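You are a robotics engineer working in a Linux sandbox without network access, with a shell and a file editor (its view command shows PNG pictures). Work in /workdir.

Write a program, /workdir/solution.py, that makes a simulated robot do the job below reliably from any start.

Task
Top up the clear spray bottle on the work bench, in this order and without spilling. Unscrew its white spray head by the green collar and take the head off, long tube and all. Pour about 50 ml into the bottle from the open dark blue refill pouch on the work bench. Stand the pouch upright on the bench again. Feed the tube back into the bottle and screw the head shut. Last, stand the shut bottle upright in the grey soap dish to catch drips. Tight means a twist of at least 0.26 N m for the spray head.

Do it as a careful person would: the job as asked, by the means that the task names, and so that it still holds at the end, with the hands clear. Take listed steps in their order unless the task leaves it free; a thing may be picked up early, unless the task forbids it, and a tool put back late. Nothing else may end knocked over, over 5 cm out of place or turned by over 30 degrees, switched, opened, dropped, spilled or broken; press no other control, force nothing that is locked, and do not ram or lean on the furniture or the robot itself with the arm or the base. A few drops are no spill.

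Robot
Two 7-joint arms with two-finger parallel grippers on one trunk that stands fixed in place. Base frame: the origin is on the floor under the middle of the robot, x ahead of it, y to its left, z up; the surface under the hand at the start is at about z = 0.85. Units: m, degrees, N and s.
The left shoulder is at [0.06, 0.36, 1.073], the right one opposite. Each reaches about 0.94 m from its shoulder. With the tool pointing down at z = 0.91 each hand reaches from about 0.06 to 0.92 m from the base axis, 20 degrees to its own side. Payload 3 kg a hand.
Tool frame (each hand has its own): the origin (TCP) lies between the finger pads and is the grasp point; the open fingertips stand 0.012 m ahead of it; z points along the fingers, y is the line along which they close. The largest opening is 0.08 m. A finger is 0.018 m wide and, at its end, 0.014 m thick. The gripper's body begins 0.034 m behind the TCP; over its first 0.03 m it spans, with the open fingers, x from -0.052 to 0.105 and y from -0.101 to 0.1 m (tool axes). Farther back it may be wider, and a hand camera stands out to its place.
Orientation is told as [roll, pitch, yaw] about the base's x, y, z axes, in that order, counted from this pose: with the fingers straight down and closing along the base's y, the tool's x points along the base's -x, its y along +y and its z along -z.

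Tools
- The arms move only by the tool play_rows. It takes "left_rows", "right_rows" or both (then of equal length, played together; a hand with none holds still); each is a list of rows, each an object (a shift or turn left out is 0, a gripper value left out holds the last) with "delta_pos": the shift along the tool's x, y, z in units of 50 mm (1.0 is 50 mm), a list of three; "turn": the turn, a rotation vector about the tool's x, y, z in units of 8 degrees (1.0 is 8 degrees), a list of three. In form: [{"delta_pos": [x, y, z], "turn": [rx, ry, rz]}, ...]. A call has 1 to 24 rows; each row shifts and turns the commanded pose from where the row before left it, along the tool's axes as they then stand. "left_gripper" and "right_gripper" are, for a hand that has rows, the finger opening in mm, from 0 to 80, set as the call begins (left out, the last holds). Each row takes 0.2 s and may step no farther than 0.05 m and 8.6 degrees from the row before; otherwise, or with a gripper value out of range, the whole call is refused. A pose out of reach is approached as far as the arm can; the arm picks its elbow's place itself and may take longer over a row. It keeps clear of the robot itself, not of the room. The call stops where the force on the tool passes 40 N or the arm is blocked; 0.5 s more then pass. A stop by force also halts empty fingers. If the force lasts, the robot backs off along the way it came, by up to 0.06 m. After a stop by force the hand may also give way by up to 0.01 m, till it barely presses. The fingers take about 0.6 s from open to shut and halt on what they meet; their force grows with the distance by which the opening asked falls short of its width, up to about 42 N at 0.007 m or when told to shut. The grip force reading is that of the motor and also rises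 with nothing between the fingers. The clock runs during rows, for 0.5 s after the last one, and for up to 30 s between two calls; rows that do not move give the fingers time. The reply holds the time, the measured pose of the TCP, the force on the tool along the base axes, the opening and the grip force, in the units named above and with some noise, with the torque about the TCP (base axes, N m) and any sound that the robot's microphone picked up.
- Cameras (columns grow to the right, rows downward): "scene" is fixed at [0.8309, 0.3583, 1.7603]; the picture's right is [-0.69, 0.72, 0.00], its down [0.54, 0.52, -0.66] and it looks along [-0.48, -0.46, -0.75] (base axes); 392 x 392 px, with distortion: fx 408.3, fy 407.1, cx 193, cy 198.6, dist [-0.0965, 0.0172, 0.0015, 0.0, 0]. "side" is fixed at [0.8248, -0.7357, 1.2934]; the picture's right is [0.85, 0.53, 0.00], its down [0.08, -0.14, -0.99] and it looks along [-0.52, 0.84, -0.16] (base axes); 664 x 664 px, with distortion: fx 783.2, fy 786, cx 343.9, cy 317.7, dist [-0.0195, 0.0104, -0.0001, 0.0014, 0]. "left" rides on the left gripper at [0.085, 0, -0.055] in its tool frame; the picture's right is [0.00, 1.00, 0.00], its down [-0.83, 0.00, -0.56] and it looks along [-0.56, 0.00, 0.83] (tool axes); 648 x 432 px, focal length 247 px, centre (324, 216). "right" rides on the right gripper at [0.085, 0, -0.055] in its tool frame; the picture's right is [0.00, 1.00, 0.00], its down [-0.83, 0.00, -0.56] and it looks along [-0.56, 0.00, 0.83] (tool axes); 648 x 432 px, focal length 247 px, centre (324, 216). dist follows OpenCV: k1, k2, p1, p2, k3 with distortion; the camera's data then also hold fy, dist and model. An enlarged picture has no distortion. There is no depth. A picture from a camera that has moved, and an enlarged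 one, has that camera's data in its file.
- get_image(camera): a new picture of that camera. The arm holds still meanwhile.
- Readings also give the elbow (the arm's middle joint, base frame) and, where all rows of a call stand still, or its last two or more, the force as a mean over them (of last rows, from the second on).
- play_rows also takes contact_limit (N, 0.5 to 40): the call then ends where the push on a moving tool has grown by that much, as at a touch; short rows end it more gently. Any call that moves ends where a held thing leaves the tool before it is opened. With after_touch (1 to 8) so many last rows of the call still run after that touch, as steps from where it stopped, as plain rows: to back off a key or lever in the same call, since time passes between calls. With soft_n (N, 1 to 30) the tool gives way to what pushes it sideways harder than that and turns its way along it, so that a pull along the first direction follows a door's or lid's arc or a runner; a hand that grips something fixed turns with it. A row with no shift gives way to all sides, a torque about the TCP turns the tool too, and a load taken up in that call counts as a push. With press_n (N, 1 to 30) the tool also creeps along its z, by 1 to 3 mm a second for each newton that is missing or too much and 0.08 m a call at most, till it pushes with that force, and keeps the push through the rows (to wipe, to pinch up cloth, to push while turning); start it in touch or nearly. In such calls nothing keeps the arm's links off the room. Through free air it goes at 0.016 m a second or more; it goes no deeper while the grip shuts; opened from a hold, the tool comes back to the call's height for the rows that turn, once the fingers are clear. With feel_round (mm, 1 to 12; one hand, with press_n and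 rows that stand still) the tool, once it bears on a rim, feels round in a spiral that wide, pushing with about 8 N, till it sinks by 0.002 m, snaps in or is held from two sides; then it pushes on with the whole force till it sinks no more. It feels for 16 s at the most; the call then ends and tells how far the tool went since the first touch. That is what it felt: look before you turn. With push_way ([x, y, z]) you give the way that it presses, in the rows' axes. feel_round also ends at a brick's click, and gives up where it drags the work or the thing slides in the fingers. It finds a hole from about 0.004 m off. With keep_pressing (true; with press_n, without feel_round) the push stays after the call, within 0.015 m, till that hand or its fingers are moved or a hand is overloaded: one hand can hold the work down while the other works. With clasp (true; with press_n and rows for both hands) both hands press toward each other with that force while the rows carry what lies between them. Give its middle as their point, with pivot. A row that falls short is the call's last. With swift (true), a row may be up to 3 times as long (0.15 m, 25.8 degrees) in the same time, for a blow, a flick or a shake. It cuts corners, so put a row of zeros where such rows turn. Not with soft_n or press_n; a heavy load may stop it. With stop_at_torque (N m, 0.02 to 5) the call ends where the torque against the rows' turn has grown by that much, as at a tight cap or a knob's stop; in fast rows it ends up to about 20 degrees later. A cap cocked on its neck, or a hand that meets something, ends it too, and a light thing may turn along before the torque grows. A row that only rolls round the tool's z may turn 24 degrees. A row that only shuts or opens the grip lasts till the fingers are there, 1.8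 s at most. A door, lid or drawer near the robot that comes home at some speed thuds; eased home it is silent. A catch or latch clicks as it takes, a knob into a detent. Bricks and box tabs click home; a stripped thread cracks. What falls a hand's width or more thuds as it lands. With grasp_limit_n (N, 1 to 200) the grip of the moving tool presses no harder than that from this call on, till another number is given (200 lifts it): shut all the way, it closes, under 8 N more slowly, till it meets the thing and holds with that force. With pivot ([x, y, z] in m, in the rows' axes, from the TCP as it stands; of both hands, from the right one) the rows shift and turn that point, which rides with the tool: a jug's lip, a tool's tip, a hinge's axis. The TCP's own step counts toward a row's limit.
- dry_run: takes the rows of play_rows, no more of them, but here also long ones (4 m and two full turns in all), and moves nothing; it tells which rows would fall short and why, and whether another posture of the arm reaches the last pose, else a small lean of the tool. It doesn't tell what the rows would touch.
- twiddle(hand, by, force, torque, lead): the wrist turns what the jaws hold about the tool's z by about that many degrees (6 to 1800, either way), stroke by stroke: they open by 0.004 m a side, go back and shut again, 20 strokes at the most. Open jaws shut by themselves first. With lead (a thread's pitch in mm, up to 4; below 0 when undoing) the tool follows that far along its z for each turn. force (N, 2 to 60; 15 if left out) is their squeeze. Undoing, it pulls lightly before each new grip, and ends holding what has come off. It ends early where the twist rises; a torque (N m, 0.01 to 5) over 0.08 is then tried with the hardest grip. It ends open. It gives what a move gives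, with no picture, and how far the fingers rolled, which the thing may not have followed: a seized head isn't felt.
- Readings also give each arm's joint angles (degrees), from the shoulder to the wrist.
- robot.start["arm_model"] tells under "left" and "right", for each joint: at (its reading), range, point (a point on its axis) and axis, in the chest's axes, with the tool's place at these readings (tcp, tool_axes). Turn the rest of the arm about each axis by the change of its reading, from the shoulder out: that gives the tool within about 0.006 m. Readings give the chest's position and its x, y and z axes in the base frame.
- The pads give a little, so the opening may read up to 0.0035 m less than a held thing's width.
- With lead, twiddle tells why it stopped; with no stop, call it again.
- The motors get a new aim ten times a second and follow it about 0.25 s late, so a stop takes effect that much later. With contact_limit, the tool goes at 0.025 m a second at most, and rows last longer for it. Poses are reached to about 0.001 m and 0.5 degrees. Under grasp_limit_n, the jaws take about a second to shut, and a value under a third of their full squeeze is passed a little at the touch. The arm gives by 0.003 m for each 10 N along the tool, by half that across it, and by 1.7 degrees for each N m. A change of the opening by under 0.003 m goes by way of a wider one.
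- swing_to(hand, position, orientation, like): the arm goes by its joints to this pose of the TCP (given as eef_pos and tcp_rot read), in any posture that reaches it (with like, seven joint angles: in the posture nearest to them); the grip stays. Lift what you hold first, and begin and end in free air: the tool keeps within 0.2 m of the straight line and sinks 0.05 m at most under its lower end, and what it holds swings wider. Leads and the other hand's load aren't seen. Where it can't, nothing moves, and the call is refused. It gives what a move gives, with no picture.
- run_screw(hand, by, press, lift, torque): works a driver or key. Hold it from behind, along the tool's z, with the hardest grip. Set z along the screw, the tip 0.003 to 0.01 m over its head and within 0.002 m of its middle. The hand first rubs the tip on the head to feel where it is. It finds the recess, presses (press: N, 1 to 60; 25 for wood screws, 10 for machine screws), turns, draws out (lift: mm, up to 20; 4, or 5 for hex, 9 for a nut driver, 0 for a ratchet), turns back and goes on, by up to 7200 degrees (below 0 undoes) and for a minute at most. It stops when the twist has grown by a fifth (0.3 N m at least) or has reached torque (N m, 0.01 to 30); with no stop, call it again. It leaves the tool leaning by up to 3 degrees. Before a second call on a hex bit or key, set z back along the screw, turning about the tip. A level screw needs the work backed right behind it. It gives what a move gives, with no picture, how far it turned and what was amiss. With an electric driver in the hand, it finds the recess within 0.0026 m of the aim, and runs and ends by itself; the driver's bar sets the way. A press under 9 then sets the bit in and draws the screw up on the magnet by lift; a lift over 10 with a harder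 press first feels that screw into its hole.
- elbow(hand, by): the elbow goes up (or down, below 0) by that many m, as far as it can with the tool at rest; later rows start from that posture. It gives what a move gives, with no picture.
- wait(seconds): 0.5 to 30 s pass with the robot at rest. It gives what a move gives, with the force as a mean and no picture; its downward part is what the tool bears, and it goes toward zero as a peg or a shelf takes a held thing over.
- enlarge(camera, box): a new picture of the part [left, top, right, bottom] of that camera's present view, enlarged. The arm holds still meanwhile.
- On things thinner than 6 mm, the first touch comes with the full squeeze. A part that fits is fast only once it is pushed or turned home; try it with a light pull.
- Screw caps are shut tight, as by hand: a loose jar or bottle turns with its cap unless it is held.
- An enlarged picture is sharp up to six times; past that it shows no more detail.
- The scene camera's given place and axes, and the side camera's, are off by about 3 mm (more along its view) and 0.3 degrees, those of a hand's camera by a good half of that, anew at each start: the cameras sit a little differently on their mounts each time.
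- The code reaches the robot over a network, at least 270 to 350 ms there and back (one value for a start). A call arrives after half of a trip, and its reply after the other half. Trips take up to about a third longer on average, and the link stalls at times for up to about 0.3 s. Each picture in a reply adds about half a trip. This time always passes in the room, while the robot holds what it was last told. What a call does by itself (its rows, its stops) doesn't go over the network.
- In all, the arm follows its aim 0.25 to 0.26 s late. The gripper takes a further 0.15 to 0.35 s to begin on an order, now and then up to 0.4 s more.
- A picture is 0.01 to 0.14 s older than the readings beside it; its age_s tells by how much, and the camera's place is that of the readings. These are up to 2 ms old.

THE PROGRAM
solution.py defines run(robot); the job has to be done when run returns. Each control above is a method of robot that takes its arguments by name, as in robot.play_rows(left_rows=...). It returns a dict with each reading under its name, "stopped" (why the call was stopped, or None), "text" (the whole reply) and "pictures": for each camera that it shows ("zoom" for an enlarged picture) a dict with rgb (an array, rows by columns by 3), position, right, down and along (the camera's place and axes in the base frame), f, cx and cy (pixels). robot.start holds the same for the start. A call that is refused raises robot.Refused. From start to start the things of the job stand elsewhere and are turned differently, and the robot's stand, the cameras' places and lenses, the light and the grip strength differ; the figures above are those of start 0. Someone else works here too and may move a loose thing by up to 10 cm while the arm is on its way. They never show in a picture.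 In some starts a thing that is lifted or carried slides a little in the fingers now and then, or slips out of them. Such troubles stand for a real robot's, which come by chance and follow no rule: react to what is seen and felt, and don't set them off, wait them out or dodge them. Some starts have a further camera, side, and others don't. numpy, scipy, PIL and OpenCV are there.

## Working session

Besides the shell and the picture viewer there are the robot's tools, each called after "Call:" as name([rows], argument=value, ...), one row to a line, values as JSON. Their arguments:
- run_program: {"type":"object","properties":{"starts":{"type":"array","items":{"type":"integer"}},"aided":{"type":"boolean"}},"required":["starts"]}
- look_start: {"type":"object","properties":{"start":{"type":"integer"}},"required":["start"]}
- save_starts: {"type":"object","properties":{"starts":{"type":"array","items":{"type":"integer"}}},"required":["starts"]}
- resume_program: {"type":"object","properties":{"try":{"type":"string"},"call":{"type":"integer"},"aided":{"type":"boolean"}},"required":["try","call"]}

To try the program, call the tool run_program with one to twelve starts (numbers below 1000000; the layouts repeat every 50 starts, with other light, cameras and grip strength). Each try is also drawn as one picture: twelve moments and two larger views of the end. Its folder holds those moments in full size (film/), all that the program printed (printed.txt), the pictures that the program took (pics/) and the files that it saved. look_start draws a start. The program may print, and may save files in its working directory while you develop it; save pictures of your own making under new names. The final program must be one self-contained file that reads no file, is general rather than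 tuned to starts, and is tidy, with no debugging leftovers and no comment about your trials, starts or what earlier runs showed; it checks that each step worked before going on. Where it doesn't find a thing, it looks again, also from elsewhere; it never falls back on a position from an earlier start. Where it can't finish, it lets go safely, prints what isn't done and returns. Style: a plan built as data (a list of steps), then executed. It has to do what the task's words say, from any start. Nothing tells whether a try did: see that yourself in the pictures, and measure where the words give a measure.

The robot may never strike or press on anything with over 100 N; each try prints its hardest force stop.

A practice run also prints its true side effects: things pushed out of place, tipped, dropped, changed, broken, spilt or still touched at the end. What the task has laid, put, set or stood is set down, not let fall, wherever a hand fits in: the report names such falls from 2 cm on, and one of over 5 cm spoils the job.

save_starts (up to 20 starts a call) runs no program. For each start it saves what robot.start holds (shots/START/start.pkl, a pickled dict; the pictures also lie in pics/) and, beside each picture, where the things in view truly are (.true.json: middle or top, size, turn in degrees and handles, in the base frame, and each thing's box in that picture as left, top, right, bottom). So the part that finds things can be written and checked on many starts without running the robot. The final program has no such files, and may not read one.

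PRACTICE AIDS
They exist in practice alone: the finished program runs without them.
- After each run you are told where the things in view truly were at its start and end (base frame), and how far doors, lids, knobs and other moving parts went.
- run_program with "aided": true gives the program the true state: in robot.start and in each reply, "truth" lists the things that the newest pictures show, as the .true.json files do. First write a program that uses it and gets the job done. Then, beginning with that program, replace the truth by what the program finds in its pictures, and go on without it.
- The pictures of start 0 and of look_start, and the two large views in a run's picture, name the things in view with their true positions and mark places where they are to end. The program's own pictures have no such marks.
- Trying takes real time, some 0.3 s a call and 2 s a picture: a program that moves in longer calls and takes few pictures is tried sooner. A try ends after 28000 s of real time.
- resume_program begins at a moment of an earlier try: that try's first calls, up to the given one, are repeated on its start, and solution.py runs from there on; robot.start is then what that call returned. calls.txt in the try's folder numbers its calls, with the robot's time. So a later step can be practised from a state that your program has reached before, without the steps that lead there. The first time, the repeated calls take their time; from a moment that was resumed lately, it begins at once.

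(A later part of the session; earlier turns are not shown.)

```bash
cd /workdir; cat dev/p2_find.py dev/p3_rig.py
```

```text
# ---------------------------------------------------------------- finding things

def millimetres(*points):
    return np.vstack(points) / 1000


def oval(long, wide, height, middle=0, squareness=2):
    """Points round a level oval with these half axes."""
    angles = np.radians(np.arange(0, 360, 12))
    circle = np.column_stack([np.cos(angles), np.sin(angles)])
    outline = circle / norm(circle, squareness, axis=1, keepdims=True) * [long, wide]
    return np.column_stack([outline + [middle, 0], np.full(len(angles), height)])


def placed(points, thing):
    """A thing's own points in the base frame. A thing is (x, y, heading, lift off the bench)."""
    cos, sin = toward(thing[2])
    return points @ np.array([[cos, sin, 0], [-sin, cos, 0], [0, 0, 1]]) + point(thing, thing[3])


class Model(NamedTuple):
    """How a thing looks. Probes, parts and marks are lists of (feature, points, weight)."""
    name: str
    probes: list    # spots that show a feature (or lack it), for the rough search
    parts: list     # convex shapes whose outlines stand out, for the fit
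    freedom: tuple  # how far the fit steps in x, y, heading and lift for each metre of slack
    slacks: tuple
    least: float    # the lowest score that counts as seen
    marks: list = []  # like the probes, but fine enough for the fit

    def match(self, view, thing, slack):
        outlines = [weight * view.contrast(feature, placed(points, thing), slack)
                    for feature, points, weight in self.parts]
        marks = [weight * view.sample(feature, placed(points, thing), 0.6 * slack)
                 for feature, points, weight in self.marks]
        return sum(outlines + marks)


COLLAR = Model(
    "collar",
    probes=[("green", millimetres(oval(12, 12, 224)[::6]), 1)],
    parts=[("green", millimetres(oval(16.3, 16.3, 217), oval(16.5, 16.5, 239.5)), 1)],
    freedom=(1, 1, 0, 0), slacks=(0.005, 0.002, 0.0007), least=0.22)

HELD_COLLAR = COLLAR._replace(freedom=(1, 1, 0, 1), least=0.15)

HEAD = COLLAR._replace(
    name="spray head",
    probes=COLLAR.probes + [("green", millimetres([50, 0, 272]), 0.7)],
    parts=COLLAR.parts + [("green", millimetres(oval(6, 8, 262, 49, 3), oval(6, 8, 279, 49, 3)), 0.5)],
    freedom=(1, 1, 1000, 0))

LOOSE_HEAD = HEAD._replace(freedom=(1, 1, 1000, 1))

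POUCH_RIM = millimetres(oval(14.4, 7.8, 234.5, 47.6), np.linspace([31, 0, 236], [19, 0, 248], 8))
POUCH = Model(
    "pouch",
    probes=[("blue", millimetres([[u, 0, h] for u in (-45, 0, 45) for h in (135, 205)]), 1),
            ("blue", millimetres([[u, 0, 190] for u in (-85, 85)], [[u, 0, 280] for u in (-30, 30)]), -0.6),
            ("line", POUCH_RIM[::5], 1)],
    parts=[("blue", millimetres([-61, 0, 250], [22, 0, 250], oval(14, 7, 234, 47.6),
                                oval(59, 11, 150), oval(58, 13, 70), oval(52, 17, 0)), 1)],
    marks=[("line", POUCH_RIM, 0.6), ("line", millimetres(oval(8, 3, 234.5, 47.6)), -0.4)],
    freedom=(1, 1, 800, 0), slacks=(0.008, 0.003, 0.001), least=0.32)

DISH_SHAPE = millimetres(oval(62, 45, 24, 0, 4.5), oval(52, 35, 0, 0, 4.5))
DISH = Model(
    "soap dish",
    probes=[("slate", millimetres(oval(48, 31, 18, 0, 4)[::3], [0, 0, 10]), 1),
            ("slate", millimetres(oval(78, 60, 18, 0, 4)[::3]), -0.7)],
    parts=[("slate", DISH_SHAPE, 1), ("light", DISH_SHAPE, -0.4)],
    freedom=(1, 1, 1000, 0), slacks=(0.008, 0.004), least=0.25)

BOTTLE = Model(
    "bottle",
    probes=[("clear", millimetres([[0, 0, h] for h in (60, 100, 140, 180, 220)]), 1),
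            ("blue", millimetres(oval(20, 8, 12)[::5]), 1),
            ("dark", millimetres([[0, 0, h] for h in (10, 60, 100, 140, 180, 220)]), -2)],
    parts=[("clear", millimetres(oval(38, 21, 0), oval(47, 26, 60), oval(45, 25, 115), oval(28, 21, 160)), 1),
           ("blue", millimetres(oval(34, 18, 3, 0, 2.5), oval(40, 22, 24, 0, 2.5)), 0.4)],
    marks=[("dark", millimetres([[0, 0, h] for h in (60, 100, 140, 180)]), -0.3)],
    freedom=(1, 1, 1000, 0), slacks=(0.008, 0.003), least=0.12)

NECK = Model(
    "bottle's neck",
    probes=[("clear", millimetres([[0, 0, h] for h in (190, 205, 220, 232)]), 1),
            ("clear", millimetres(oval(26, 26, 244)[::3]), -1)],
    parts=[("clear", millimetres(oval(13.3, 13.3, 238), oval(14.3, 14.3, 229), oval(14.3, 14.3, 222)), 1),
           ("clear", millimetres(oval(16.3, 16.3, 212), oval(20, 20, 200), oval(21.3, 21.3, 180)), 0.5)],
    freedom=(1, 1, 0, 0), slacks=(0.002, 0.0007), least=0.1)

TUBE_TIP = Model(
    "tube's tip",
    probes=[("clear", millimetres([[0, 0, h] for h in (3, 8, 13, 18)]), 1),
            ("clear", millimetres(oval(9, 9, 10)[::3], [[0, 0, -8]] * 3), -1)],
    parts=[("clear", millimetres(oval(2, 2, 0), oval(2, 2, 20, -1.5)), 1)],
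    freedom=(1, 1, 0, 0), slacks=(0.003, 0.001), least=0.33)


def likely_places(model, views, near, within):
    """Scan the bench, or the part of it round `near`, for a few distinct likely places of a thing."""
    low, high = ((0.2, -0.6), (1.05, 0.6)) if near is None else (near[:2] - within, near[:2] + within)
    step, lift = within / 15, 0.0 if near is None else near[3]
    cells = np.mgrid[low[0]:high[0]:step, low[1]:high[1]:step, 0:1].reshape(3, -1).T[:, None]
    headings = range(0, 360, 20) if model.freedom[2] else [near[2]]
    lifts = lift + np.linspace(-0.024, 0.024, 7) if model.freedom[3] else [lift]
    places, scores = [], []
    for stance in product(headings, lifts):
        places.append(np.column_stack([cells[:, 0, :2], np.tile(stance, (len(cells), 1))]))
        scores.append(sum(weight * view.sample(feature, cells + placed(points, (0, 0, *stance)), step / 2)
                          for feature, points, weight in model.probes for view in views))
    places, scores = np.vstack(places), np.concatenate(scores)
    for _ in range(6):
        best = places[scores.argmax()]
        yield best
        alike = (norm(places[:, :2] - best[:2], axis=1) < 2.5 * step) & (abs(wrap(places[:, 2] - best[2])) < 100)
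        scores[alike] = -np.inf


def locate(model, views, near=None, within=0.15):
    """Find a thing in the views as (x, y, heading, lift), or give None."""
    def score(thing, slack):
        doubt = 0 if near is None else 0.05 * abs(wrap(thing[2] - near[2])) / 180
        return np.mean([model.match(view, thing, slack) for view in views]) - doubt

    seeds = list(likely_places(model, views, near, within)) + ([] if near is None else [near])
    thing = refine(score, seeds, model.freedom, model.slacks)
    best_half = np.sort([model.match(view, thing, model.slacks[-1]) for view in views])[len(views) // 2:]
    locate.last = thing, best_half.mean()
    return thing if best_half.mean() >= model.least else None


def confirm(model, views, thing, tolerance=0.012):
    """Find a thing again, more exactly, where it is thought to be."""
    seen = locate(model, views, thing, 3 * tolerance)
    if seen is None or norm(seen[:2] - thing[:2]) > tolerance or abs(wrap(seen[2] - thing[2])) > 20:
        raise Setback(f"the {model.name} is not seen where it was expected")
    return np.r_[seen[:2], thing[2] + wrap(seen[2] - thing[2]), seen[3]]


def in_pinch(points, seat):
    """The pouch's own points in the pouring hand's axes. Its seat is (sag, shift across, shift along)."""
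    upright = points[..., ::-1] * [1, -1, 1] + [-POUR_PINCH[1], seat[1], seat[2] - POUR_PINCH[0]]
    return Rotation.from_euler("y", seat[0], degrees=True).apply(upright)


def find_seat(view, tool, axes, near):
    """How the pouch sits in the pouring hand, by the pale rim and dark inside of its mouth."""
    inside = millimetres(oval(13.8, 7, 234.5, 47.6, 1.7))
    rim = millimetres(oval(14.7, 7.9, 234.5, 47.6, 1.7))

    def score(seat, slack):
        return (view.sample("line", tool + in_pinch(rim, seat) @ axes.T, 0.6 * slack)
                - view.contrast("light", tool + in_pinch(inside, seat) @ axes.T, slack) - 15 * abs(seat[2]))

    seat = refine(score, [near + (sag, 0, 0) for sag in (-10, -5, -2, 0, 2, 5)], (600, 1, 1), (0.002, 0.0006))
    find_seat.last = seat, score(seat, 0.0006)
    if score(seat, 0.0006) < 0.35 or any(abs(seat) > (5, 0.006, 0.009)):
        raise Setback("the pouch has slid in the fingers")
    return seat


def shows_nozzle(view, hand):
    """Whether the nozzle shows beyond the spray head as high as it does in a grip by the collar."""
    lift = hand[2] - BENCH - COLLAR_HEIGHT
    edge = millimetres([[55, across, 274] for across in (-4, 0, 4)])
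    stances = product(hand[3] + np.arange(-66, 67, 3), lift + np.linspace(-0.005, 0.005, 11))
    shows_nozzle.last = view.sample("green", np.array([placed(edge, (*hand[:2], *stance)) for stance in stances]), 0)
    return shows_nozzle.last.max() > 0.12


def liquid_level(view, bottle):
    """The height at which the liquid's blue ends on the bottle's far wall."""
    far = np.sign((bottle[:2] - view.position[:2]) @ toward(bottle[2]))
    heights = np.arange(0, 90, 0.1)
    lines = np.array([[(36 * far, across, height) for height in heights] for across in range(-10, 11, 2)]) / 1000
    blue = view.read("blue", view.project(placed(lines, bottle)), 1)
    plateau = np.median(blue[:, :80])
    if plateau < 0.25:
        raise Setback("the liquid in the bottle is not to be seen")
    return np.median(heights[np.cumsum(blue - plateau / 2, axis=1).argmax(axis=1)]) / 1000


# ---------------------------------------------------------------- room on the bench

def gap(places, thing):
    """How far places are from the side of the bottle, the pouch or the dish."""
    offsets = places - thing[:2]
    along = np.clip(offsets @ toward(thing[2]), -0.03, 0.03)
    return norm(offsets - along[..., None] * toward(thing[2]), axis=-1) - 0.035


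def grid(xs, ys, step=0.01):
    return np.moveaxis(np.mgrid[xs[0]:xs[1]:step, ys[0]:ys[1]:step], 0, -1)


def lack(value, need):
    return np.maximum(0, need - value)


class Room:
    """Where the bench is free of all but the things of the job."""
    CELL = 0.004

    def __init__(self, views, bottle, pouch, dish):
        self.cells = grid((0.16, 1.05), (-0.8, 0.9), self.CELL)
        xs, ys = self.cells[:, 0, 0], self.cells[0, :, 1]
        bare, busy = self.seen_from(views, 0.0)
        nearest = min(bottle[0], pouch[0], dish[0])
        edges = self.lines(bare, busy, abs(self.cells[..., 1]) < 0.4, axis=2)
        self.front = max(xs[edges & (xs < nearest)], default=nearest - 0.03)
        edges = self.lines(bare, busy, abs(self.cells[..., 0] - self.front - 0.18) < 0.15, axis=1)
        self.wall = min(ys[edges & (ys > 0.45)], default=ys[-1])
        free = bare.any(axis=0) & self.seen_from(views, 0.09)[0].any(axis=0)
        for thing, hidden in ((bottle, 0.08), (pouch, 0.07), (dish, 0.025)):
            free |= gap(self.cells, thing) < hidden
        free = ~ndimage.binary_opening(~free, iterations=2)
        free &= (self.cells[..., 0] > self.front) & (self.cells[..., 1] < self.wall)
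        self.distances = self.CELL * (ndimage.distance_transform_edt(free) - ndimage.distance_transform_edt(~free))

    def seen_from(self, views, height):
        """For each view, the cells behind which it sees bare bench, and those that show something else."""
        points = np.dstack([self.cells, np.full(self.cells.shape[:2], BENCH + height)])
        values = np.array([view.read("bare", view.project(points), outside=np.nan) for view in views])
        return values > 0.9, values <= 0.9

    @staticmethod
    def lines(bare, busy, band, axis):
        """Which rows or columns of cells show an edge along most of a band."""
        return (busy & band).sum(axis=(0, axis)) > 1.5 * (bare & band).sum(axis=(0, axis))

    def clearance(self, places, things=()):
        index = np.moveaxis((places - self.cells[0, 0]) / self.CELL, -1, 0)
        clutter = ndimage.map_coordinates(self.distances, index, order=1)
        return np.min([clutter] + [gap(places, thing) for thing in things], axis=0)

    def effort(self, start, end, things, tall=None):
        """The cost of carrying a load straight; the hand on top of it needs more room from a `tall` thing."""
        places = np.linspace(*np.broadcast_arrays(start, end), 16)
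        crowding = lack(self.clearance(places, things), 0.075) ** 2
        if tall is not None:
            crowding += lack(gap(places, tall), 0.13) ** 2
        return norm(end - start, axis=-1) * (1 + 20000 * crowding.mean(axis=0))

    def route(self, start, end, things, tall=None):
        """The places to carry a load through."""
        vias = grid((0.26, 0.86), (-0.6, 0.45), 0.02).reshape(-1, 2)
        cost = sum(self.effort(place[:2], vias, things, tall) for place in (start, end))
        return [vias[cost.argmin()], end[:2]]

    def is_tight(self, route):
        return self.clearance(np.linspace(route[:-1], route[1:], 40)).min() < 0.055

    def work_spot(self, dish):
        """Where both arms can swing round the bottle."""
        spots = grid((0.42, 0.66), (-0.04, 0.18)).reshape(-1, 2)
        crowding = (lack(self.clearance(spots, [dish]), 0.075) + lack(spots[:, 0] - self.front, 0.09)
                    + lack(self.clearance(spots - (0, 0.25)), 0.08) + lack(self.wall - spots[:, 1], 0.57))
        return spots[(abs(spots - (0.45, 0.05)) @ (1, 0.5) + 10 * crowding).argmin()]

    def pouch_spot(self, work_spot, dish):
        """Where the pouch is out of the right arm's way, and ready to pour from."""
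        wish = work_spot - (0.05, 0.44)
        spots = wish + grid((-0.06, 0.1), (-0.06, 0.001)).reshape(-1, 2)
        return spots[(norm(spots - wish, axis=1) + 10 * lack(self.clearance(spots, [dish]), 0.08)).argmin()]

    def spot_aside(self, bottle, pouch, dish):
        """The handiest spot for the bottle that leaves room for a hand over the pouch."""
        spots = grid((0.36, 0.68), (-0.06, 0.28)).reshape(-1, 2)
        crowding = (lack(self.clearance(spots, [dish]), 0.07) + lack(norm(spots - pouch[:2], axis=1), 0.2)
                    + lack(self.wall - spots[:, 1], 0.45) + lack(spots[:, 1] - pouch[1], 0.1))
        return spots[(self.effort(bottle[:2], spots, [pouch, dish]) + 100 * crowding).argmin()]
# ---------------------------------------------------------------- the robot

class Rig:
    """Moves the hands through poses, and reads their senses."""

    def __init__(self, robot):
        self.robot = robot
        self.state = robot.start
        self.pose = {hand: np.r_[0, 0, 0, 2 * INWARD[hand], 90] for hand in HANDS}
        self.axes = {}
        self.camera = {}
        for hand in HANDS:
            self.sync(hand)
            self.camera[hand] = Camera(robot.start["pictures"][hand], *self.measured(hand))

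    def measured(self, hand):
        turn = Rotation.from_euler("xyz", self.state[hand + "_tcp_rot"], degrees=True)
        return np.array(self.state[hand + "_eef_pos"]), turn.as_matrix() * [-1, 1, -1]

    def sync(self, hand):
        """Take the measured pose as the one that the next rows start from."""
        position, axes = self.measured(hand)
        heading = self.pose[hand][3] + wrap(heading_of(axes[:, 1]) + 90 - self.pose[hand][3])
        dip = heading_of([axes[:2, 2] @ toward(heading), -axes[2, 2]])
        self.pose[hand], self.axes[hand] = np.r_[position, heading, dip], axes

    def rows(self, hand, poses):
        position, axes = self.pose[hand][:3], self.axes[hand]
        rows = []
        for goal in poses:
            goal_axes = tool_axes(*goal[3:])
            turn = Rotation.from_matrix(axes.T @ goal_axes).as_rotvec(degrees=True)
            rows.append({"delta_pos": (axes.T @ (goal[:3] - position) / 0.05).tolist(),
                         "turn": (turn / 8).tolist()})
            position, axes = goal[:3], goal_axes
        return rows

    def play(self, ways, pace, **options):
        """Move hands together through their lists of poses; tell why they stopped early."""
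        ways = {hand: np.vstack([self.pose[hand], way]) for hand, way in ways.items()}
        legs = np.diff(np.stack(list(ways.values())), axis=1)
        effort = np.maximum(norm(legs[..., :3], axis=2) / 0.05, norm(legs[..., 3:], axis=2) / 8.6)
        marks = np.r_[0, np.cumsum(effort.max(axis=0) / pace + 1e-6)]
        cuts = np.linspace(0, marks[-1], int(marks[-1] / 22) + 2)
        for begin, end in zip(cuts, cuts[1:]):
            count = np.arange(1, int(end - begin) + 4)
            eased = np.cumsum(np.minimum(3, np.minimum(count, count[::-1])))
            times = begin + (end - begin) * eased / eased[-1]
            poses = {hand: np.column_stack([np.interp(times, marks, part) for part in way.T])
                     for hand, way in ways.items()}
            rows = {hand + "_rows": self.rows(hand, poses[hand]) for hand in ways}
            self.state = self.robot.play_rows(**rows, **options)
            if self.state["stopped"]:
                for hand in ways:
                    self.sync(hand)
                return self.state["stopped"]
            for hand in ways:
                self.arrive(hand, poses[hand][-1])
        return None

    def arrive(self, hand, goal):
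        """Note that a hand is at its goal; when it is unloaded, learn from how it misses it."""
        position, axes = self.measured(hand)
        if norm(position - goal[:3]) > 0.012:
            self.sync(hand)
            raise Setback(f"the {hand} hand cannot reach its goal")
        share = 0.2 if norm(self.state[hand + "_wrist_force"]) < 2 else 0.0
        self.pose[hand] = goal + np.r_[share * (position - goal[:3]), 0, 0]
        self.axes[hand] = Rotation.from_matrix([tool_axes(*goal[3:]), axes]).mean([1 - share, share]).as_matrix()

    def move(self, hand, *way, pace=FREE, opening=None):
        stopped = self.play({hand: way}, pace, **({} if opening is None else {hand + "_gripper": opening}))
        if stopped:
            raise Setback(f"a move of the {hand} hand was stopped: {stopped}")

    def travel(self, hand, goal):
        """Go to a pose; unless it is close by, over the top of all that stands on the bench."""
        here = self.pose[hand]
        if norm(goal[:2] - here[:2]) > 0.025 or abs(goal[3] - here[3]) > 15:
            self.move(hand, aloft(here), aloft(goal), goal)
        elif norm(goal[:3] - here[:3]) > 0.003 or norm(goal[3:] - here[3:]) > 1:
            self.move(hand, goal)

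    def lower(self, hand, height):
        """Sink until something bears the hand or its load; tell whether that came about."""
        return bool(self.play({hand: [at_height(self.pose[hand], height)]}, CREEP, contact_limit=2.5))

    def feel_home(self, hand):
        """Press a held thing lightly down on a rim, and feel round for where it sinks."""
        self.state = self.robot.play_rows(
            **{hand + "_rows": [{}] * 3}, press_n=4, feel_round=4, push_way=(-UP @ self.axes[hand]).tolist())
        self.sync(hand)

    def height(self, hand):
        return self.pose[hand][2] - BENCH

    def reaches(self, hand, *way):
        reply = self.robot.dry_run(**{hand + "_rows": self.rows(hand, way)})
        return "every row is in reach" in reply["text"]

    def grip(self, hand, opening, force=200):
        """Set the fingers' opening in millimetres."""
        self.state = self.robot.play_rows(
            **{hand + "_rows": [{}] * 2, hand + "_gripper": opening}, grasp_limit_n=force)

    def width(self, hand):
        return self.state[hand + "_width"]

    def feel(self, hand, count=1):
        """The mean force and torque on a resting hand."""
        readings = []
        for _ in range(count):
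            self.state = self.robot.wait(seconds=0.5)
            readings.append([self.state[hand + "_mean force"], self.state[hand + "_torque"]])
        return np.mean(readings, axis=0)

    def look(self, hand, at=None, span=0.05):
        """A view from a hand: the whole picture, or enlarged to `span` round a point."""
        camera = self.camera[hand]
        if at is None:
            return camera.view(self.robot.get_image(camera=hand)["pictures"][hand])
        position, axes = self.measured(hand)
        box = camera.box(axes.T @ (at - position), span)
        return camera.view(self.robot.enlarge(camera=hand, box=box)["pictures"]["zoom"])
```

```bash
cd /workdir; sed -n 1,330p dev/p4_job.py
```

```text
# ---------------------------------------------------------------- holding and looking

class Hold(NamedTuple):
    widths: tuple   # the openings at which the fingers really hold the thing
    opening: float  # to take it and to let it go, in millimetres
    force: float


BY_COLLAR = Hold((0.015, 0.04), 48, 200)
BY_BODY = Hold((0.042, 0.058), 80, 35)
BY_SEAL = Hold((0.0006, 0.008), 34, 200)

STANDOFF = 0.08
SETTLING = 0.04    # how far a thing that was held askew may rock when it is let go
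OVER_SMALL_THINGS = COLLAR_HEIGHT + 0.072
OPEN_DEPTH = 0.42  # farther in from the bench's edge, there may be a shelf overhead

# Where each hand looks over the bench from. It rests at the first place.
LOOKOUTS = {"left": [(0.36, 0.38), (0.36, 0.14), (0.5, 0.2), (0.3, 0.2)],
            "right": [(0.36, -0.36), (0.36, -0.14), (0.5, -0.2), (0.3, -0.2)]}


class Job:
    """What is known of the things on the bench."""

    def __init__(self, robot):
        self.rig = Rig(robot)
        self.holds = dict.fromkeys(HANDS)
        self.views = []        # of the whole bench
        self.room = None
        self.bottle = None     # x, y, the nozzle's heading, the spray head's lift
        self.body = None       # the heading of the bottle's long side
        self.pouch = None      # x, y, the heading of its mouth, 0
        self.dish = None       # x, y, the heading of its long side, 0
        self.turner = "left"   # the hand that works the collar; the other holds the bottle
        self.undone = False    # the collar is not tight
        self.head_off = False
        self.seat = None       # of the pouch, while it is in the pouring hand
        self.tilt = 80.0       # of the pouch, for the next sip
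        self.poured = 0.0


def holding(job, hand):
    hold = job.holds[hand]
    return hold is not None and hold.widths[0] < job.rig.width(hand) < hold.widths[1]


def check_hold(job, hand):
    if not holding(job, hand):
        raise Setback(f"the {hand} hand has lost its hold")


def take(job, hand, hold, *approach):
    job.holds[hand] = hold
    job.rig.move(hand, *approach, pace=CLOSE, opening=hold.opening)
    job.rig.grip(hand, 0, hold.force)
    check_hold(job, hand)


def release(job, hand):
    """Open the fingers and draw them straight back."""
    job.rig.grip(hand, job.holds[hand].opening)
    job.holds[hand] = None
    here = job.rig.pose[hand]
    job.rig.move(hand, here - np.r_[STANDOFF * tool_axes(*here[3:])[:, 2], 0, 0], pace=CARRY)


def lift(job, hand, by):
    job.rig.move(hand, shifted(job.rig.pose[hand], up=by), pace=CLOSE)
    check_hold(job, hand)


def carry(job, hand, route, heading):
    """Carry a lifted thing along a route; the hand turns to a heading on the longest leg."""
    here = job.rig.pose[hand]
    places = np.array([here[:2], *route])
    if job.room.is_tight(places):
        here = at_height(here, OVER_SMALL_THINGS)
    longest = norm(np.diff(places, axis=0), axis=1).argmax()
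    job.rig.move(hand, here, *[np.r_[place, here[2], heading if leg >= longest else here[3], here[4]]
                               for leg, place in enumerate(route)], pace=CARRY)
    check_hold(job, hand)


def set_down(job, hand, height, early=np.inf):
    """Lower a held thing until it stands, with the hand at this height or up to `early` above, and let it go."""
    if not job.rig.lower(hand, height - 0.015) or job.rig.height(hand) > height + early:
        raise Setback(f"the {hand} hand's load does not meet its support")
    release(job, hand)


def go_to_lookout(job, hand, place, dip=80):
    here = job.rig.pose[hand]
    if job.room and here[0] > job.room.front + OPEN_DEPTH:
        job.rig.move(hand, np.r_[job.room.front + OPEN_DEPTH, here[1:]])
    job.rig.move(hand, aloft(job.rig.pose[hand]), pose(np.array(place), 0.57, 2 * INWARD[hand], dip), opening=80)


def find_bottle(job, views):
    """The bottle and the heading of its long side, or None."""
    if job.head_off:
        body = locate(BOTTLE, views, np.r_[job.bottle[:2], job.body, 0])
        bottle = None if body is None else np.r_[body[:2], job.bottle[2:]]
    elif job.bottle is None:
        bottle = locate(HEAD, views)
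    else:
        bottle = locate(LOOSE_HEAD if job.undone else HEAD, views, job.bottle, 0.2)
    if bottle is None:
        return None
    if job.undone and norm(bottle[:2] - job.bottle[:2]) < 0.015:
        return bottle, job.body
    body = locate(BOTTLE, views, np.r_[bottle[:3], 0], 0.01)
    in_line = body is None or (not job.undone and abs(wrap(body[2] - bottle[2], 180)) < 30)
    return bottle, bottle[2] if in_line else body[2]


def survey(job):
    """Look from more and more places, until the bottle, the pouch and the dish are all found."""
    views = []
    for turn in range(len(LOOKOUTS["right"])):
        for hand in ["right"] if job.head_off else HANDS:
            go_to_lookout(job, hand, LOOKOUTS[hand][turn])
            views.append(job.rig.look(hand))
        if turn > 0:
            found = find_bottle(job, views), locate(POUCH, views), locate(DISH, views)
            if all(thing is not None for thing in found):
                (job.bottle, job.body), job.pouch, job.dish = found
                job.views = job.views[:4] + views
                job.room = Room(job.views, job.bottle, job.pouch, job.dish)
                return
    raise Setback("the bottle, the pouch and the dish are not all seen standing on the bench")


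# ---------------------------------------------------------------- setting out

# The headings from which each hand can turn the collar, and hold the bottle's body.
TURN_RANGE = {"left": (-135.0, -55.0), "right": (65.0, 135.0)}
HOLD_RANGE = {"left": (-95.0, -60.0), "right": (60.0, 95.0)}
NOZZLE_LEEWAY = 45.0  # the collar is free only from behind the nozzle, give or take this
POUR_HEADING = 80.0


def at_collar(bottle, heading, back=0.0):
    return pose(bottle, COLLAR_HEIGHT + bottle[3], heading, back=back)


def fits_collar(job, hand, bottle, heading):
    """Whether a hand can get at the collar from this heading, clear of the pouch and the wall."""
    arm = bottle[:2] - np.outer([0.12, 0.22, 0.32], toward(heading))
    return (gap(arm, job.pouch).min() > 0.11 and arm[:, 1].max() < job.room.wall - 0.1
            and job.rig.reaches(hand, at_collar(bottle, heading, STANDOFF), at_collar(bottle, heading)))


def circle_to(job, hand, heading):
    """Bring a free hand to its standoff from the collar, round the bottle if it is there already."""
    here, goal = job.rig.pose[hand], at_collar(job.bottle, heading, STANDOFF)
    if abs(heading - here[3]) > 1 and norm(here[:3] - at_collar(job.bottle, here[3], STANDOFF)[:3]) < 0.04:
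        job.rig.move(hand, *arc(here, job.bottle, heading - here[3]), goal)
    else:
        job.rig.travel(hand, goal)


def sight_head(job):
    """Look at the spray head from above and a little to one side, where the nozzle shows."""
    aside = (0.1 if job.bottle[0] < 0.44 else -0.1, 0)
    job.rig.travel("left", shifted(pose(job.bottle, 0.4, INWARD["left"], 25, back=0.1), aside))
    job.bottle = confirm(HEAD, [job.rig.look("left")], job.bottle)


def sight_collar(job, hand, tolerance=0.012):
    view = job.rig.look(hand, point(job.bottle, 0.24), 0.05 + tolerance)
    job.bottle = confirm(COLLAR, [view], job.bottle, tolerance)


def grip_collar(job, hand, heading):
    circle_to(job, hand, heading)
    sight_collar(job, hand)
    take(job, hand, BY_COLLAR, at_collar(job.bottle, heading, 0.05), at_collar(job.bottle, heading))


def carry_bottle(job, hand, spot, heading, obstacles):
    angle = heading - job.rig.pose[hand][3]
    carry(job, hand, job.room.route(job.bottle, spot, obstacles), heading)
    job.bottle = np.r_[spot[:2], job.bottle[2] + angle, job.bottle[3]]
    job.body += angle


def shift_bottle(job, spot):
    """Carry the bottle to a spot by its collar, and stand it with its long side across the robot."""
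    turn = wrap(90 - job.body, 180)
    for hand, aside in product(HANDS, (-10, -25, 5, -40, 20, 35)):
        heading = wrap(job.bottle[2] + aside)
        handy = max(abs(heading - INWARD[hand]), abs(heading + turn - INWARD[hand])) < 60
        if handy and fits_collar(job, hand, job.bottle, heading):
            grip_collar(job, hand, heading)
            lift(job, hand, 0.03)
            carry_bottle(job, hand, spot, heading + turn, [job.pouch, job.dish])
            set_down(job, hand, COLLAR_HEIGHT)
            sight_collar(job, hand, SETTLING)
            return
    raise Setback("the collar is out of reach")


def make_room(job):
    """Move the bottle off if its head is in the way of a hand over the pouch."""
    ends = job.bottle[:2] + np.outer([-0.04, 0.01, 0.06], toward(job.bottle[2]))
    if norm(ends - job.pouch[:2], axis=1).min() < 0.135:
        go_to_lookout(job, "right", LOOKOUTS["right"][0])
        sight_head(job)
        shift_bottle(job, job.room.spot_aside(job.bottle, job.pouch, job.dish))
    go_to_lookout(job, "left", LOOKOUTS["left"][0])


def park_pouch(job):
    """Stand the pouch to the right of where the bottle is worked on, with its mouth toward it."""
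    rig = job.rig
    spot = job.room.pouch_spot(job.bottle[:2] if job.undone else job.room.work_spot(job.dish), job.dish)
    if norm(job.pouch[:2] - spot + (0, 0.015)) < 0.03 and abs(wrap(job.pouch[2] - POUR_HEADING)) < 10:
        return

    def over(height, dip):
        return pose(job.pouch, height, heading + wrap(job.pouch[2] - heading, 180), dip)

    heading = 210 + wrap(job.pouch[2] - 210, 180)
    dip = next((dip for dip in (90, 110, 70)
                if rig.reaches("right", aloft(over(LIFT_PINCH, dip)), over(LIFT_PINCH, dip))), None)
    if dip is None:
        raise Setback("the pouch is out of reach")
    rig.travel("right", aloft(over(LIFT_PINCH, dip)))
    job.pouch = confirm(POUCH, [rig.look("right")], job.pouch)
    take(job, "right", BY_SEAL, over(0.28, dip), over(LIFT_PINCH, dip))
    lift(job, "right", 0.03)
    heading = rig.pose["right"][3]
    carry(job, "right", job.room.route(job.pouch, spot, [job.bottle, job.dish], tall=job.bottle), heading)
    carry(job, "right", [spot], 170 + wrap(heading + POUR_HEADING - job.pouch[2] - 170))
    set_down(job, "right", LIFT_PINCH)
    job.pouch = confirm(POUCH, [rig.look("right")], np.r_[spot, POUR_HEADING, 0], SETTLING)


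def centre_bottle(job):
    """Bring the bottle between the hands."""
    job.rig.travel("right", pose(job.pouch, 0.4, INWARD["right"], 25))
    sight_head(job)
    spot = job.room.work_spot(job.dish)
    slack = 4 if job.undone else 1
    if norm(job.bottle[:2] - spot) > 0.015 * slack or abs(wrap(job.body - 90, 180)) > 5 * slack:
        shift_bottle(job, spot)
    circle_to(job, "left", INWARD["left"])


# ---------------------------------------------------------------- the screw

SNUG_TORQUE, TIGHT_TORQUE, JAM_TORQUE = 0.18, 0.42, 0.8


def at_body(bottle, heading, back=0.0):
    return pose(bottle, 0.11, heading, back=0.018 + back)


def hold_bottle(job, hand):
    """Take the bottle by its body, so that the other hand can work the collar."""
    heading = INWARD[hand] + wrap(job.body - INWARD[hand], 180)
    if abs(heading - INWARD[hand]) > 35:
        raise Setback("the bottle stands too far askew to be held")
    job.turner = OTHER[hand]
    circle_to(job, hand, heading)
    job.rig.move(hand, at_body(job.bottle, heading, 0.06), opening=BY_BODY.opening)
    if not job.holds[job.turner]:
        sight_collar(job, job.turner)
    take(job, hand, BY_BODY, at_body(job.bottle, heading))


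def turn_bottle(job, heading):
    """Turn the whole bottle on its spot, until the hand that holds its body has this heading."""
    hand = OTHER[job.turner]
    angle = heading - job.rig.pose[hand][3]
    if abs(angle) > 1:
        job.rig.move(hand, *arc(job.rig.pose[hand], job.bottle, angle), pace=CARRY)
        job.bottle[2] += angle
        job.body += angle


def release_bottle(job):
    hand = OTHER[job.turner]
    turn_bottle(job, INWARD[hand])
    job.rig.grip(hand, BY_BODY.opening)
    job.holds[hand] = None
    job.rig.move(hand, at_body(job.bottle, INWARD[hand], 0.06), at_collar(job.bottle, INWARD[hand], STANDOFF),
                 pace=CARRY)


def best_stroke(job, way):
    """The angle of the longest stroke that the hands can make now, and the headings to begin it from."""
    holder = OTHER[job.turner]
    turns = np.linspace(*TURN_RANGE[job.turner][::way], 41)
    holds = np.linspace(*HOLD_RANGE[holder][::-way], 15)
    strokes = [(abs(turns[-1] - turn) + abs(holds[-1] - hold), turn, hold)
               for turn in turns for hold in holds
               if abs(wrap(job.bottle[2] + hold - job.rig.pose[holder][3] - turn)) <= NOZZLE_LEEWAY]
    return max(strokes, default=(0, None, None))


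def begin_stroke(job, way):
    """Take a new grip on the collar; the hands change roles when the nozzle has come round."""
    if best_stroke(job, way)[0] < 30:
        release_bottle(job)
        hold_bottle(job, job.turner)
    angle, turn, hold = best_stroke(job, way)
    if not angle:
        raise Setback("neither hand can get at the collar")
    turn_bottle(job, hold)
    grip_collar(job, job.turner, turn)


def stroke_left(job, way):
    """How far the turning and the holding hand can still swing, undoing for way = 1."""
    turner, holder = job.turner, OTHER[job.turner]
    return np.array([TURN_RANGE[turner][way > 0] - job.rig.pose[turner][3],
                     HOLD_RANGE[holder][way < 0] - job.rig.pose[holder][3]])


def twist(job, way, most=360.0, pace=CARRY, **options):
    """Turn collar and bottle against each other, to the stroke's end or by `most`; tell of any stop."""
    rig, hands = job.rig, (job.turner, OTHER[job.turner])
    starts = [rig.pose[hand] for hand in hands]
    angles = stroke_left(job, way)
    angles *= most / max(np.ptp(angles), most)
    rises = THREAD_PITCH * (angles[0] - angles[1]) / 360, 0.0
```

```bash
cd /workdir; sed -n 331,800p dev/p4_job.py
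```

```text
    stopped = rig.play({hand: arc(start, job.bottle, angle, rise)
                        for hand, start, angle, rise in zip(hands, starts, angles, rises)}, pace, **options)
    collar, body = [rig.pose[hand][3] - start[3] for hand, start in zip(hands, starts)]
    job.bottle[2] += collar
    job.bottle[3] = np.clip(job.bottle[3] + THREAD_PITCH * (collar - body) / 360, 0, THREAD_LENGTH)
    job.body += body
    for hand in hands:
        check_hold(job, hand)
    return stopped


def head_is_loose(job):
    """Pull lightly on the collar, and tell whether it comes up freely."""
    seated = job.rig.pose[job.turner]
    job.rig.move(job.turner, shifted(seated, up=0.005), pace=CREEP)
    if job.rig.feel(job.turner)[0][2] > -3:
        return True
    job.rig.move(job.turner, seated, pace=CREEP)
    return False


def unscrew(job):
    """Undo the collar stroke by stroke. One that was loosened before is first run into its thread."""
    hold_bottle(job, "right")
    if job.undone:
        begin_stroke(job, -1)
        twist(job, -1, stop_at_torque=SNUG_TORQUE)
        release(job, job.turner)
    for _ in range(11):
        begin_stroke(job, 1)
        job.undone = True
        stopped = twist(job, 1, stop_at_torque=JAM_TORQUE)
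        if stopped:
            raise Setback(f"the collar does not turn: {stopped}")
        if job.turner == "left" and head_is_loose(job):
            return
        release(job, job.turner)
    raise Setback("the spray head does not come loose")


def hold_head_aside(job):
    """Lift the tube clear, and hold the spray head where the left camera can watch the bottle."""
    here = job.rig.pose["left"]
    watch = pose(job.bottle[:2] + (-0.039, 0.261), 0.28, -135)
    check_hold(job, "left")
    if norm(here[:3] - watch[:3]) < 0.015:
        return
    job.rig.move("left", shifted(here, up=0.04),
                 at_height(shifted(here, -TUBE_BEND / 2 * toward(job.bottle[2])), TUBE_CLEAR), pace=CLOSE)
    check_hold(job, "left")
    job.rig.move("left", at_height(watch, TUBE_CLEAR), watch, pace=CARRY)
    check_hold(job, "left")


def take_head_off(job):
    job.head_off = True
    hold_head_aside(job)
    release_bottle(job)


# ---------------------------------------------------------------- pouring

POUR_ML = 50
SIP_ML = 10
ML_PER_METRE = 3200  # of the liquid's level in the bottle
ML_PER_DEGREE = 11   # of the pouch's tilt
POUR_APPROACH = ((10, 0.03, 0.1), (40, 0.03, 0.04), (60, 0.02, 0.01))  # tilt, up, back


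def sight_neck(job, headings=(120, 60)):
    """Find the open bottle's neck from close by; give the views."""
    rig, views = job.rig, []
    for heading in headings:
        here, station = rig.pose["right"], pose(job.bottle, 0.26, heading, 10, back=STANDOFF)
        if norm(here[:2] - station[:2]) < 0.1 and here[4] < 15:
            rig.move("right", *arc(here, job.bottle, heading - here[3]), station)
        else:
            rig.travel("right", station)
        views.append(rig.look("right", point(job.bottle, 0.255), 0.06))
    job.bottle[:2] = confirm(NECK, views, np.r_[job.bottle[:3], 0], 0.015)[:2]
    return views


def at_pouch(pouch, back=0.0):
    return pose(pouch, POUR_PINCH[1], wrap(pouch[2]), back=back - POUR_PINCH[0])


def sight_lip(job):
    """See how the pouch sits in the fingers."""
    check_hold(job, "right")
    tool, axes = job.rig.measured("right")
    view = job.rig.look("right", tool + axes @ in_pinch(POUCH_LIP, job.seat), 0.045)
    job.seat = find_seat(view, tool, axes, job.seat)


def take_pouch(job):
    """Pinch the pouch's top seal at the corner away from its mouth."""
    rig = job.rig
    rig.travel("right", pose(job.pouch, 0.4, wrap(job.pouch[2]), 45, back=STANDOFF))
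    views = [rig.look("right")]
    job.pouch = confirm(POUCH, views, job.pouch)
    rig.travel("right", at_pouch(job.pouch, back=STANDOFF))
    views.append(rig.look("right"))
    confirm(POUCH, views[1:], job.pouch)
    job.pouch = confirm(POUCH, views, job.pouch)
    take(job, "right", BY_SEAL, at_pouch(job.pouch))
    job.seat = np.zeros(3)
    lift(job, "right", 0.04)
    sight_lip(job)


def pouring(job, tilt, up=0.0, back=0.0):
    """The right hand's pose that has the tilted pouch's lip over the bottle's mouth."""
    goal = pose(job.bottle, MOUTH_HEIGHT + 0.01 + up, POUR_HEADING, tilt + job.seat[0], back - 0.002)
    goal[:3] -= tool_axes(*goal[3:]) @ in_pinch(POUCH_LIP, job.seat)
    return goal


def content(job):
    """The millilitres in the bottle, but for a fixed amount."""
    view = job.rig.look("left", point(job.bottle, 0.04), 0.06)
    return ML_PER_METRE * liquid_level(view, np.r_[job.bottle[:2], job.body, 0])


def check_aim(job):
    """See that the pouch's lip and the bottle's neck are both still where they are thought to be."""
    sight_lip(job)
    confirm(NECK, [job.rig.look("left", point(job.bottle, MOUTH_HEIGHT), 0.045)], np.r_[job.bottle[:3], 0], 0.009)


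def pour(job):
    """Pour in sips, and read the bottle's level after each to choose the next one's tilt and length."""
    rig = job.rig
    before = content(job) - job.poured
    rig.move("right", *[pouring(job, *stage) for stage in POUR_APPROACH], pace=CLOSE)
    check_aim(job)
    rig.move("right", pouring(job, 72), pace=CLOSE)
    while job.poured < POUR_ML - 2:
        if job.tilt > 110:
            raise Setback("no more comes out of the pouch")
        check_aim(job)
        share = np.clip((POUR_ML - job.poured) / SIP_ML, 0.45, 1)
        rig.move("right", *[pouring(job, job.tilt - less) for less in (6, 0, 0.5, 0, 0.5, 0, 6)], pace=0.1 / share)
        rig.feel("right", 2)
        sip = content(job) - before - job.poured
        job.poured += sip
        job.tilt += np.clip((sip + 2.5 * (SIP_ML - sip / share)) / ML_PER_DEGREE, -1, 2 * share)
    rig.move("right", pouring(job, 70), pace=CLOSE)
    rig.feel("right", 4)


def stand_pouch(job):
    """Right the pouch and stand it where it was, unless that is done already."""
    if job.seat is None:
        return
    rig = job.rig
    stages = [pouring(job, *stage) for stage in POUR_APPROACH[::-1] if stage[0] < rig.pose["right"][4] - 3]
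    rig.move("right", *stages, shifted(at_pouch(job.pouch), up=0.04), pace=CLOSE)
    check_hold(job, "right")
    set_down(job, "right", POUR_PINCH[1])
    job.seat = None
    job.pouch = confirm(POUCH, [rig.look("right")], job.pouch, SETTLING)


# ---------------------------------------------------------------- closing up

def regain_head(job):
    """Take the spray head off again if it has slipped out of the fingers onto the bottle."""
    if not job.head_off:
        centre_bottle(job)
        unscrew(job)
        take_head_off(job)


def aim_tube(job):
    """Tip the left hand until the tube is seen hanging straight; give the pose that has it over the neck."""
    rig = job.rig
    hover = pose(job.bottle[:2] - TUBE_BEND * toward(job.bottle[2]), TUBE_CLEAR, TURN_RANGE["left"][1])
    for headings in [(120, 60), (60, 120)] * 4:
        check_hold(job, "left")
        rig.move("left", at_height(rig.pose["left"], TUBE_CLEAR), hover, pace=CARRY)
        views = sight_neck(job, headings)
        tip = locate(TUBE_TIP, views, np.r_[job.bottle[:3], TUBE_CLEAR - TUBE_LENGTH], 0.06)
        if tip is None:
            hover[4] = wrap(hover[4] - 1, 66) - 12
            continue
        miss = tip[:2] - job.bottle[:2]
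        lean = np.degrees(miss @ toward(hover[3]) / TUBE_LENGTH)
        if abs(lean) < 2:
            return shifted(hover, -miss)
        hover[4] = np.clip(hover[4] + lean, -45, 21)
    raise Setback("the tube's tip is not seen over the bottle")


def right_head(job):
    """Turn a spray head that has swung in the fingers upright again, with the bottle's neck guiding its tube."""
    rig = job.rig
    here = rig.pose["left"]
    hold_bottle(job, "right")
    rig.grip("left", 0, 12)
    rig.move("left", np.r_[here[:4], 5], np.r_[here[:4], 0], pace=CLOSE)
    rig.grip("left", 0, BY_COLLAR.force)
    release_bottle(job)


def feed_tube(job):
    """Lower the tube into the bottle, until the collar hangs level a little above the neck."""
    rig = job.rig
    for _ in range(3):
        aimed = aim_tube(job)
        if rig.play({"left": [aimed, shifted(aimed, up=-0.06)]}, 2 * CREEP, contact_limit=2):
            raise Setback("the tube does not go in")
        upright = abs(aimed[4]) < 8
        rig.move("left", pose(job.bottle, COLLAR_HEIGHT + (0.06 if upright else 0.12), *aimed[3:]), pace=CLOSE)
        if upright:
            return
        right_head(job)
    raise Setback("the spray head does not come upright in the fingers")


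def seat_collar(job):
    """Centre the collar over the neck by sight, steady the bottle, and feel the collar home."""
    rig = job.rig
    views = sight_neck(job, (60, 120))
    tool = rig.measured("left")[0] - BENCH * UP
    collar = confirm(HELD_COLLAR, views, np.r_[tool[:2], 0, tool[2] - COLLAR_HEIGHT], 0.015)
    seated = tool[2] - collar[3] + THREAD_LENGTH
    above = pose(job.bottle[:2] + tool[:2] - collar[:2], seated + 0.024, *rig.pose["left"][3:])
    hold_bottle(job, "right")
    for _ in range(5):
        rig.move("left", above, pace=2 * CREEP)
        if not rig.lower("left", seated - 0.008):
            break
        if rig.height("left") > seated + 0.008:
            rig.feel_home("left")
        check_hold(job, "left")
        if rig.height("left") < seated + 0.008:
            job.head_off, job.bottle[3] = False, THREAD_LENGTH
            return
    raise Setback("the collar does not sit on the neck")


def screw_shut(job):
    """Screw on in full strokes, and in small steps once the collar resists."""
    if not job.holds["left"]:
        circle_to(job, "left", INWARD["left"])
        hold_bottle(job, "right")
    for _ in range(12):
        if not job.holds[job.turner]:
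            begin_stroke(job, -1)
        twist(job, -1, stop_at_torque=SNUG_TORQUE)
        torque = job.rig.feel(job.turner, 2)[1][2]
        while torque < TIGHT_TORQUE and stroke_left(job, -1)[0] < -1:
            twist(job, -1, most=2.0 if torque > 0.15 else 8.0, pace=CLOSE)
            torque = job.rig.feel(job.turner, 2)[1][2]
        release(job, job.turner)
        if torque >= TIGHT_TORQUE:
            release_bottle(job)
            if job.bottle[3] > THREAD_LENGTH / 2:
                raise Setback("the collar binds before it is down")
            job.undone, job.bottle[3] = False, 0.0
            return
    raise Setback("the spray head does not come tight")


def sight_dish(job, hand):
    ys = sorted(y for _, y in LOOKOUTS[hand][:2])
    go_to_lookout(job, hand, (0.38, np.clip(job.dish[1] - 0.3 * np.sign(INWARD[hand]), *ys)), 90)
    seen = locate(DISH, [job.rig.look(hand)], job.dish)
    if seen is None:
        raise Setback("the soap dish is not seen near where it was")
    moved = norm(seen[:2] - job.dish[:2]) > 0.006 or abs(wrap(seen[2] - job.dish[2], 180)) > 10
    job.dish = seen
    return moved


def headings_for_dish(job, hand, takes):
    """The headings to take the bottle from and to put it down from, so that it lies along the dish."""
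    choices = []
    for first in takes:
        for last in np.sign(INWARD[hand]) * np.arange(10, 106, 5):
            askew = abs(wrap(job.body + last - first - job.dish[2], 180))
            choices.append((max(askew, 6) + 0.3 * abs(abs(last) - 60), first, last))
    for _, first, last in sorted(choices)[:60]:
        if fits_collar(job, hand, job.dish, last):
            return first, last
    raise Setback("the soap dish is out of reach")


def check_collar_grip(job, hand):
    if not shows_nozzle(job.rig.look(hand), job.rig.pose[hand]):
        raise Setback("the bottle has slid in the fingers")


def into_dish(job):
    """One hand carries the bottle while the other watches the dish."""
    hand = min(HANDS, key=lambda hand: abs(wrap(job.bottle[2] - INWARD[hand])))
    sight_dish(job, OTHER[hand])
    nozzle = INWARD[hand] + wrap(job.bottle[2] - INWARD[hand])
    takes = [heading for heading in nozzle + np.arange(-45, 46, 7.5) if 20 <= abs(heading) <= 140]
    first, last = headings_for_dish(job, hand, [heading for heading in takes
                                                if fits_collar(job, hand, job.bottle, heading)])
    grip_collar(job, hand, first)
    lift(job, hand, 0.04)
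    check_collar_grip(job, hand)
    for _ in range(4):
        carry_bottle(job, hand, job.dish, last, [job.pouch])
        check_collar_grip(job, hand)
        if not sight_dish(job, OTHER[hand]):
            set_down(job, hand, COLLAR_HEIGHT + DISH_FLOOR, early=0.007)
            job.bottle[3] = DISH_FLOOR
            sight_collar(job, hand)
            return
        last = headings_for_dish(job, hand, [last])[1]
    raise Setback("the soap dish does not stay in one place")


def clear_hands(job):
    for hand in HANDS:
        go_to_lookout(job, hand, LOOKOUTS[hand][0])


# ---------------------------------------------------------------- the plan

PLAN = [
    ("find the things on the bench", [survey]),
    ("unscrew the spray head and take it off", [make_room, park_pouch, centre_bottle, unscrew, take_head_off]),
    ("pour from the pouch into the bottle", [hold_head_aside, park_pouch, sight_neck, take_pouch, pour]),
    ("stand the pouch on the bench again", [stand_pouch, park_pouch]),
    ("feed the tube back into the bottle", [regain_head, feed_tube, seat_collar]),
    ("screw the spray head shut", [screw_shut]),
    ("stand the bottle in the soap dish", [survey, into_dish]),
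    ("take the hands away", [clear_hands]),
]
ATTEMPTS = 6


def clear_of_dish(job, hand):
    """Take a bottle that hangs over the dish back to the open bench."""
    here = job.rig.pose[hand]
    if job.holds[hand] is BY_COLLAR and not job.undone and gap(here[:2], job.dish) < 0.03:
        job.bottle = np.r_[here[:2], job.bottle[2], 0]
        job.rig.move(hand, at_height(here, COLLAR_HEIGHT + 0.06), pace=CLOSE)
        carry_bottle(job, hand, job.room.work_spot(job.dish), here[3], [job.pouch])


def put_down(job):
    """Stand what the hands carry and let it go. A spray head that is off the bottle stays in hand."""
    job.head_off = job.head_off and holding(job, "left")
    if job.seat is not None and holding(job, "right"):
        stand_pouch(job)
    job.seat = None
    for hand in (job.turner, OTHER[job.turner]):
        if hand == "left" and job.head_off:
            hold_head_aside(job)
        elif job.holds[hand] is BY_BODY:
            release_bottle(job)
        elif holding(job, hand):
            clear_of_dish(job, hand)
            set_down(job, hand, COLLAR_HEIGHT)
        elif job.holds[hand]:
            release(job, hand)


def give_up(job):
    """Put everything down, a loose spray head on its side, and take the hands away."""
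    put_down(job)
    if job.head_off:
        here = job.rig.pose["left"]
        job.rig.move("left", np.r_[here[:4], 90], at_height(np.r_[here[:4], 90], 0.1), pace=CARRY)
        set_down(job, "left", 0.03)
    clear_hands(job)


def carry_out(job, steps):
    """Run the steps of one stage; after a setback, free the hands, look again and begin anew."""
    for attempt in range(ATTEMPTS):
        try:
            for step in dict.fromkeys([put_down, survey] * (attempt > 0) + steps):
                step(job)
            return True
        except (Setback, job.rig.robot.Refused) as setback:
            print(f"Setback: {setback}.")
    return False


def run(robot):
    job = Job(robot)
    for number, (_, steps) in enumerate(PLAN):
        if not carry_out(job, steps):
            print("Not done:", "; ".join(name for name, _ in PLAN[number:]))
            try:
                give_up(job)
            except (Setback, robot.Refused) as setback:
                print(f"The hands stay where they are: {setback}.")
            return
    print(f"Done: poured about {job.poured:.0f} ml.")
```

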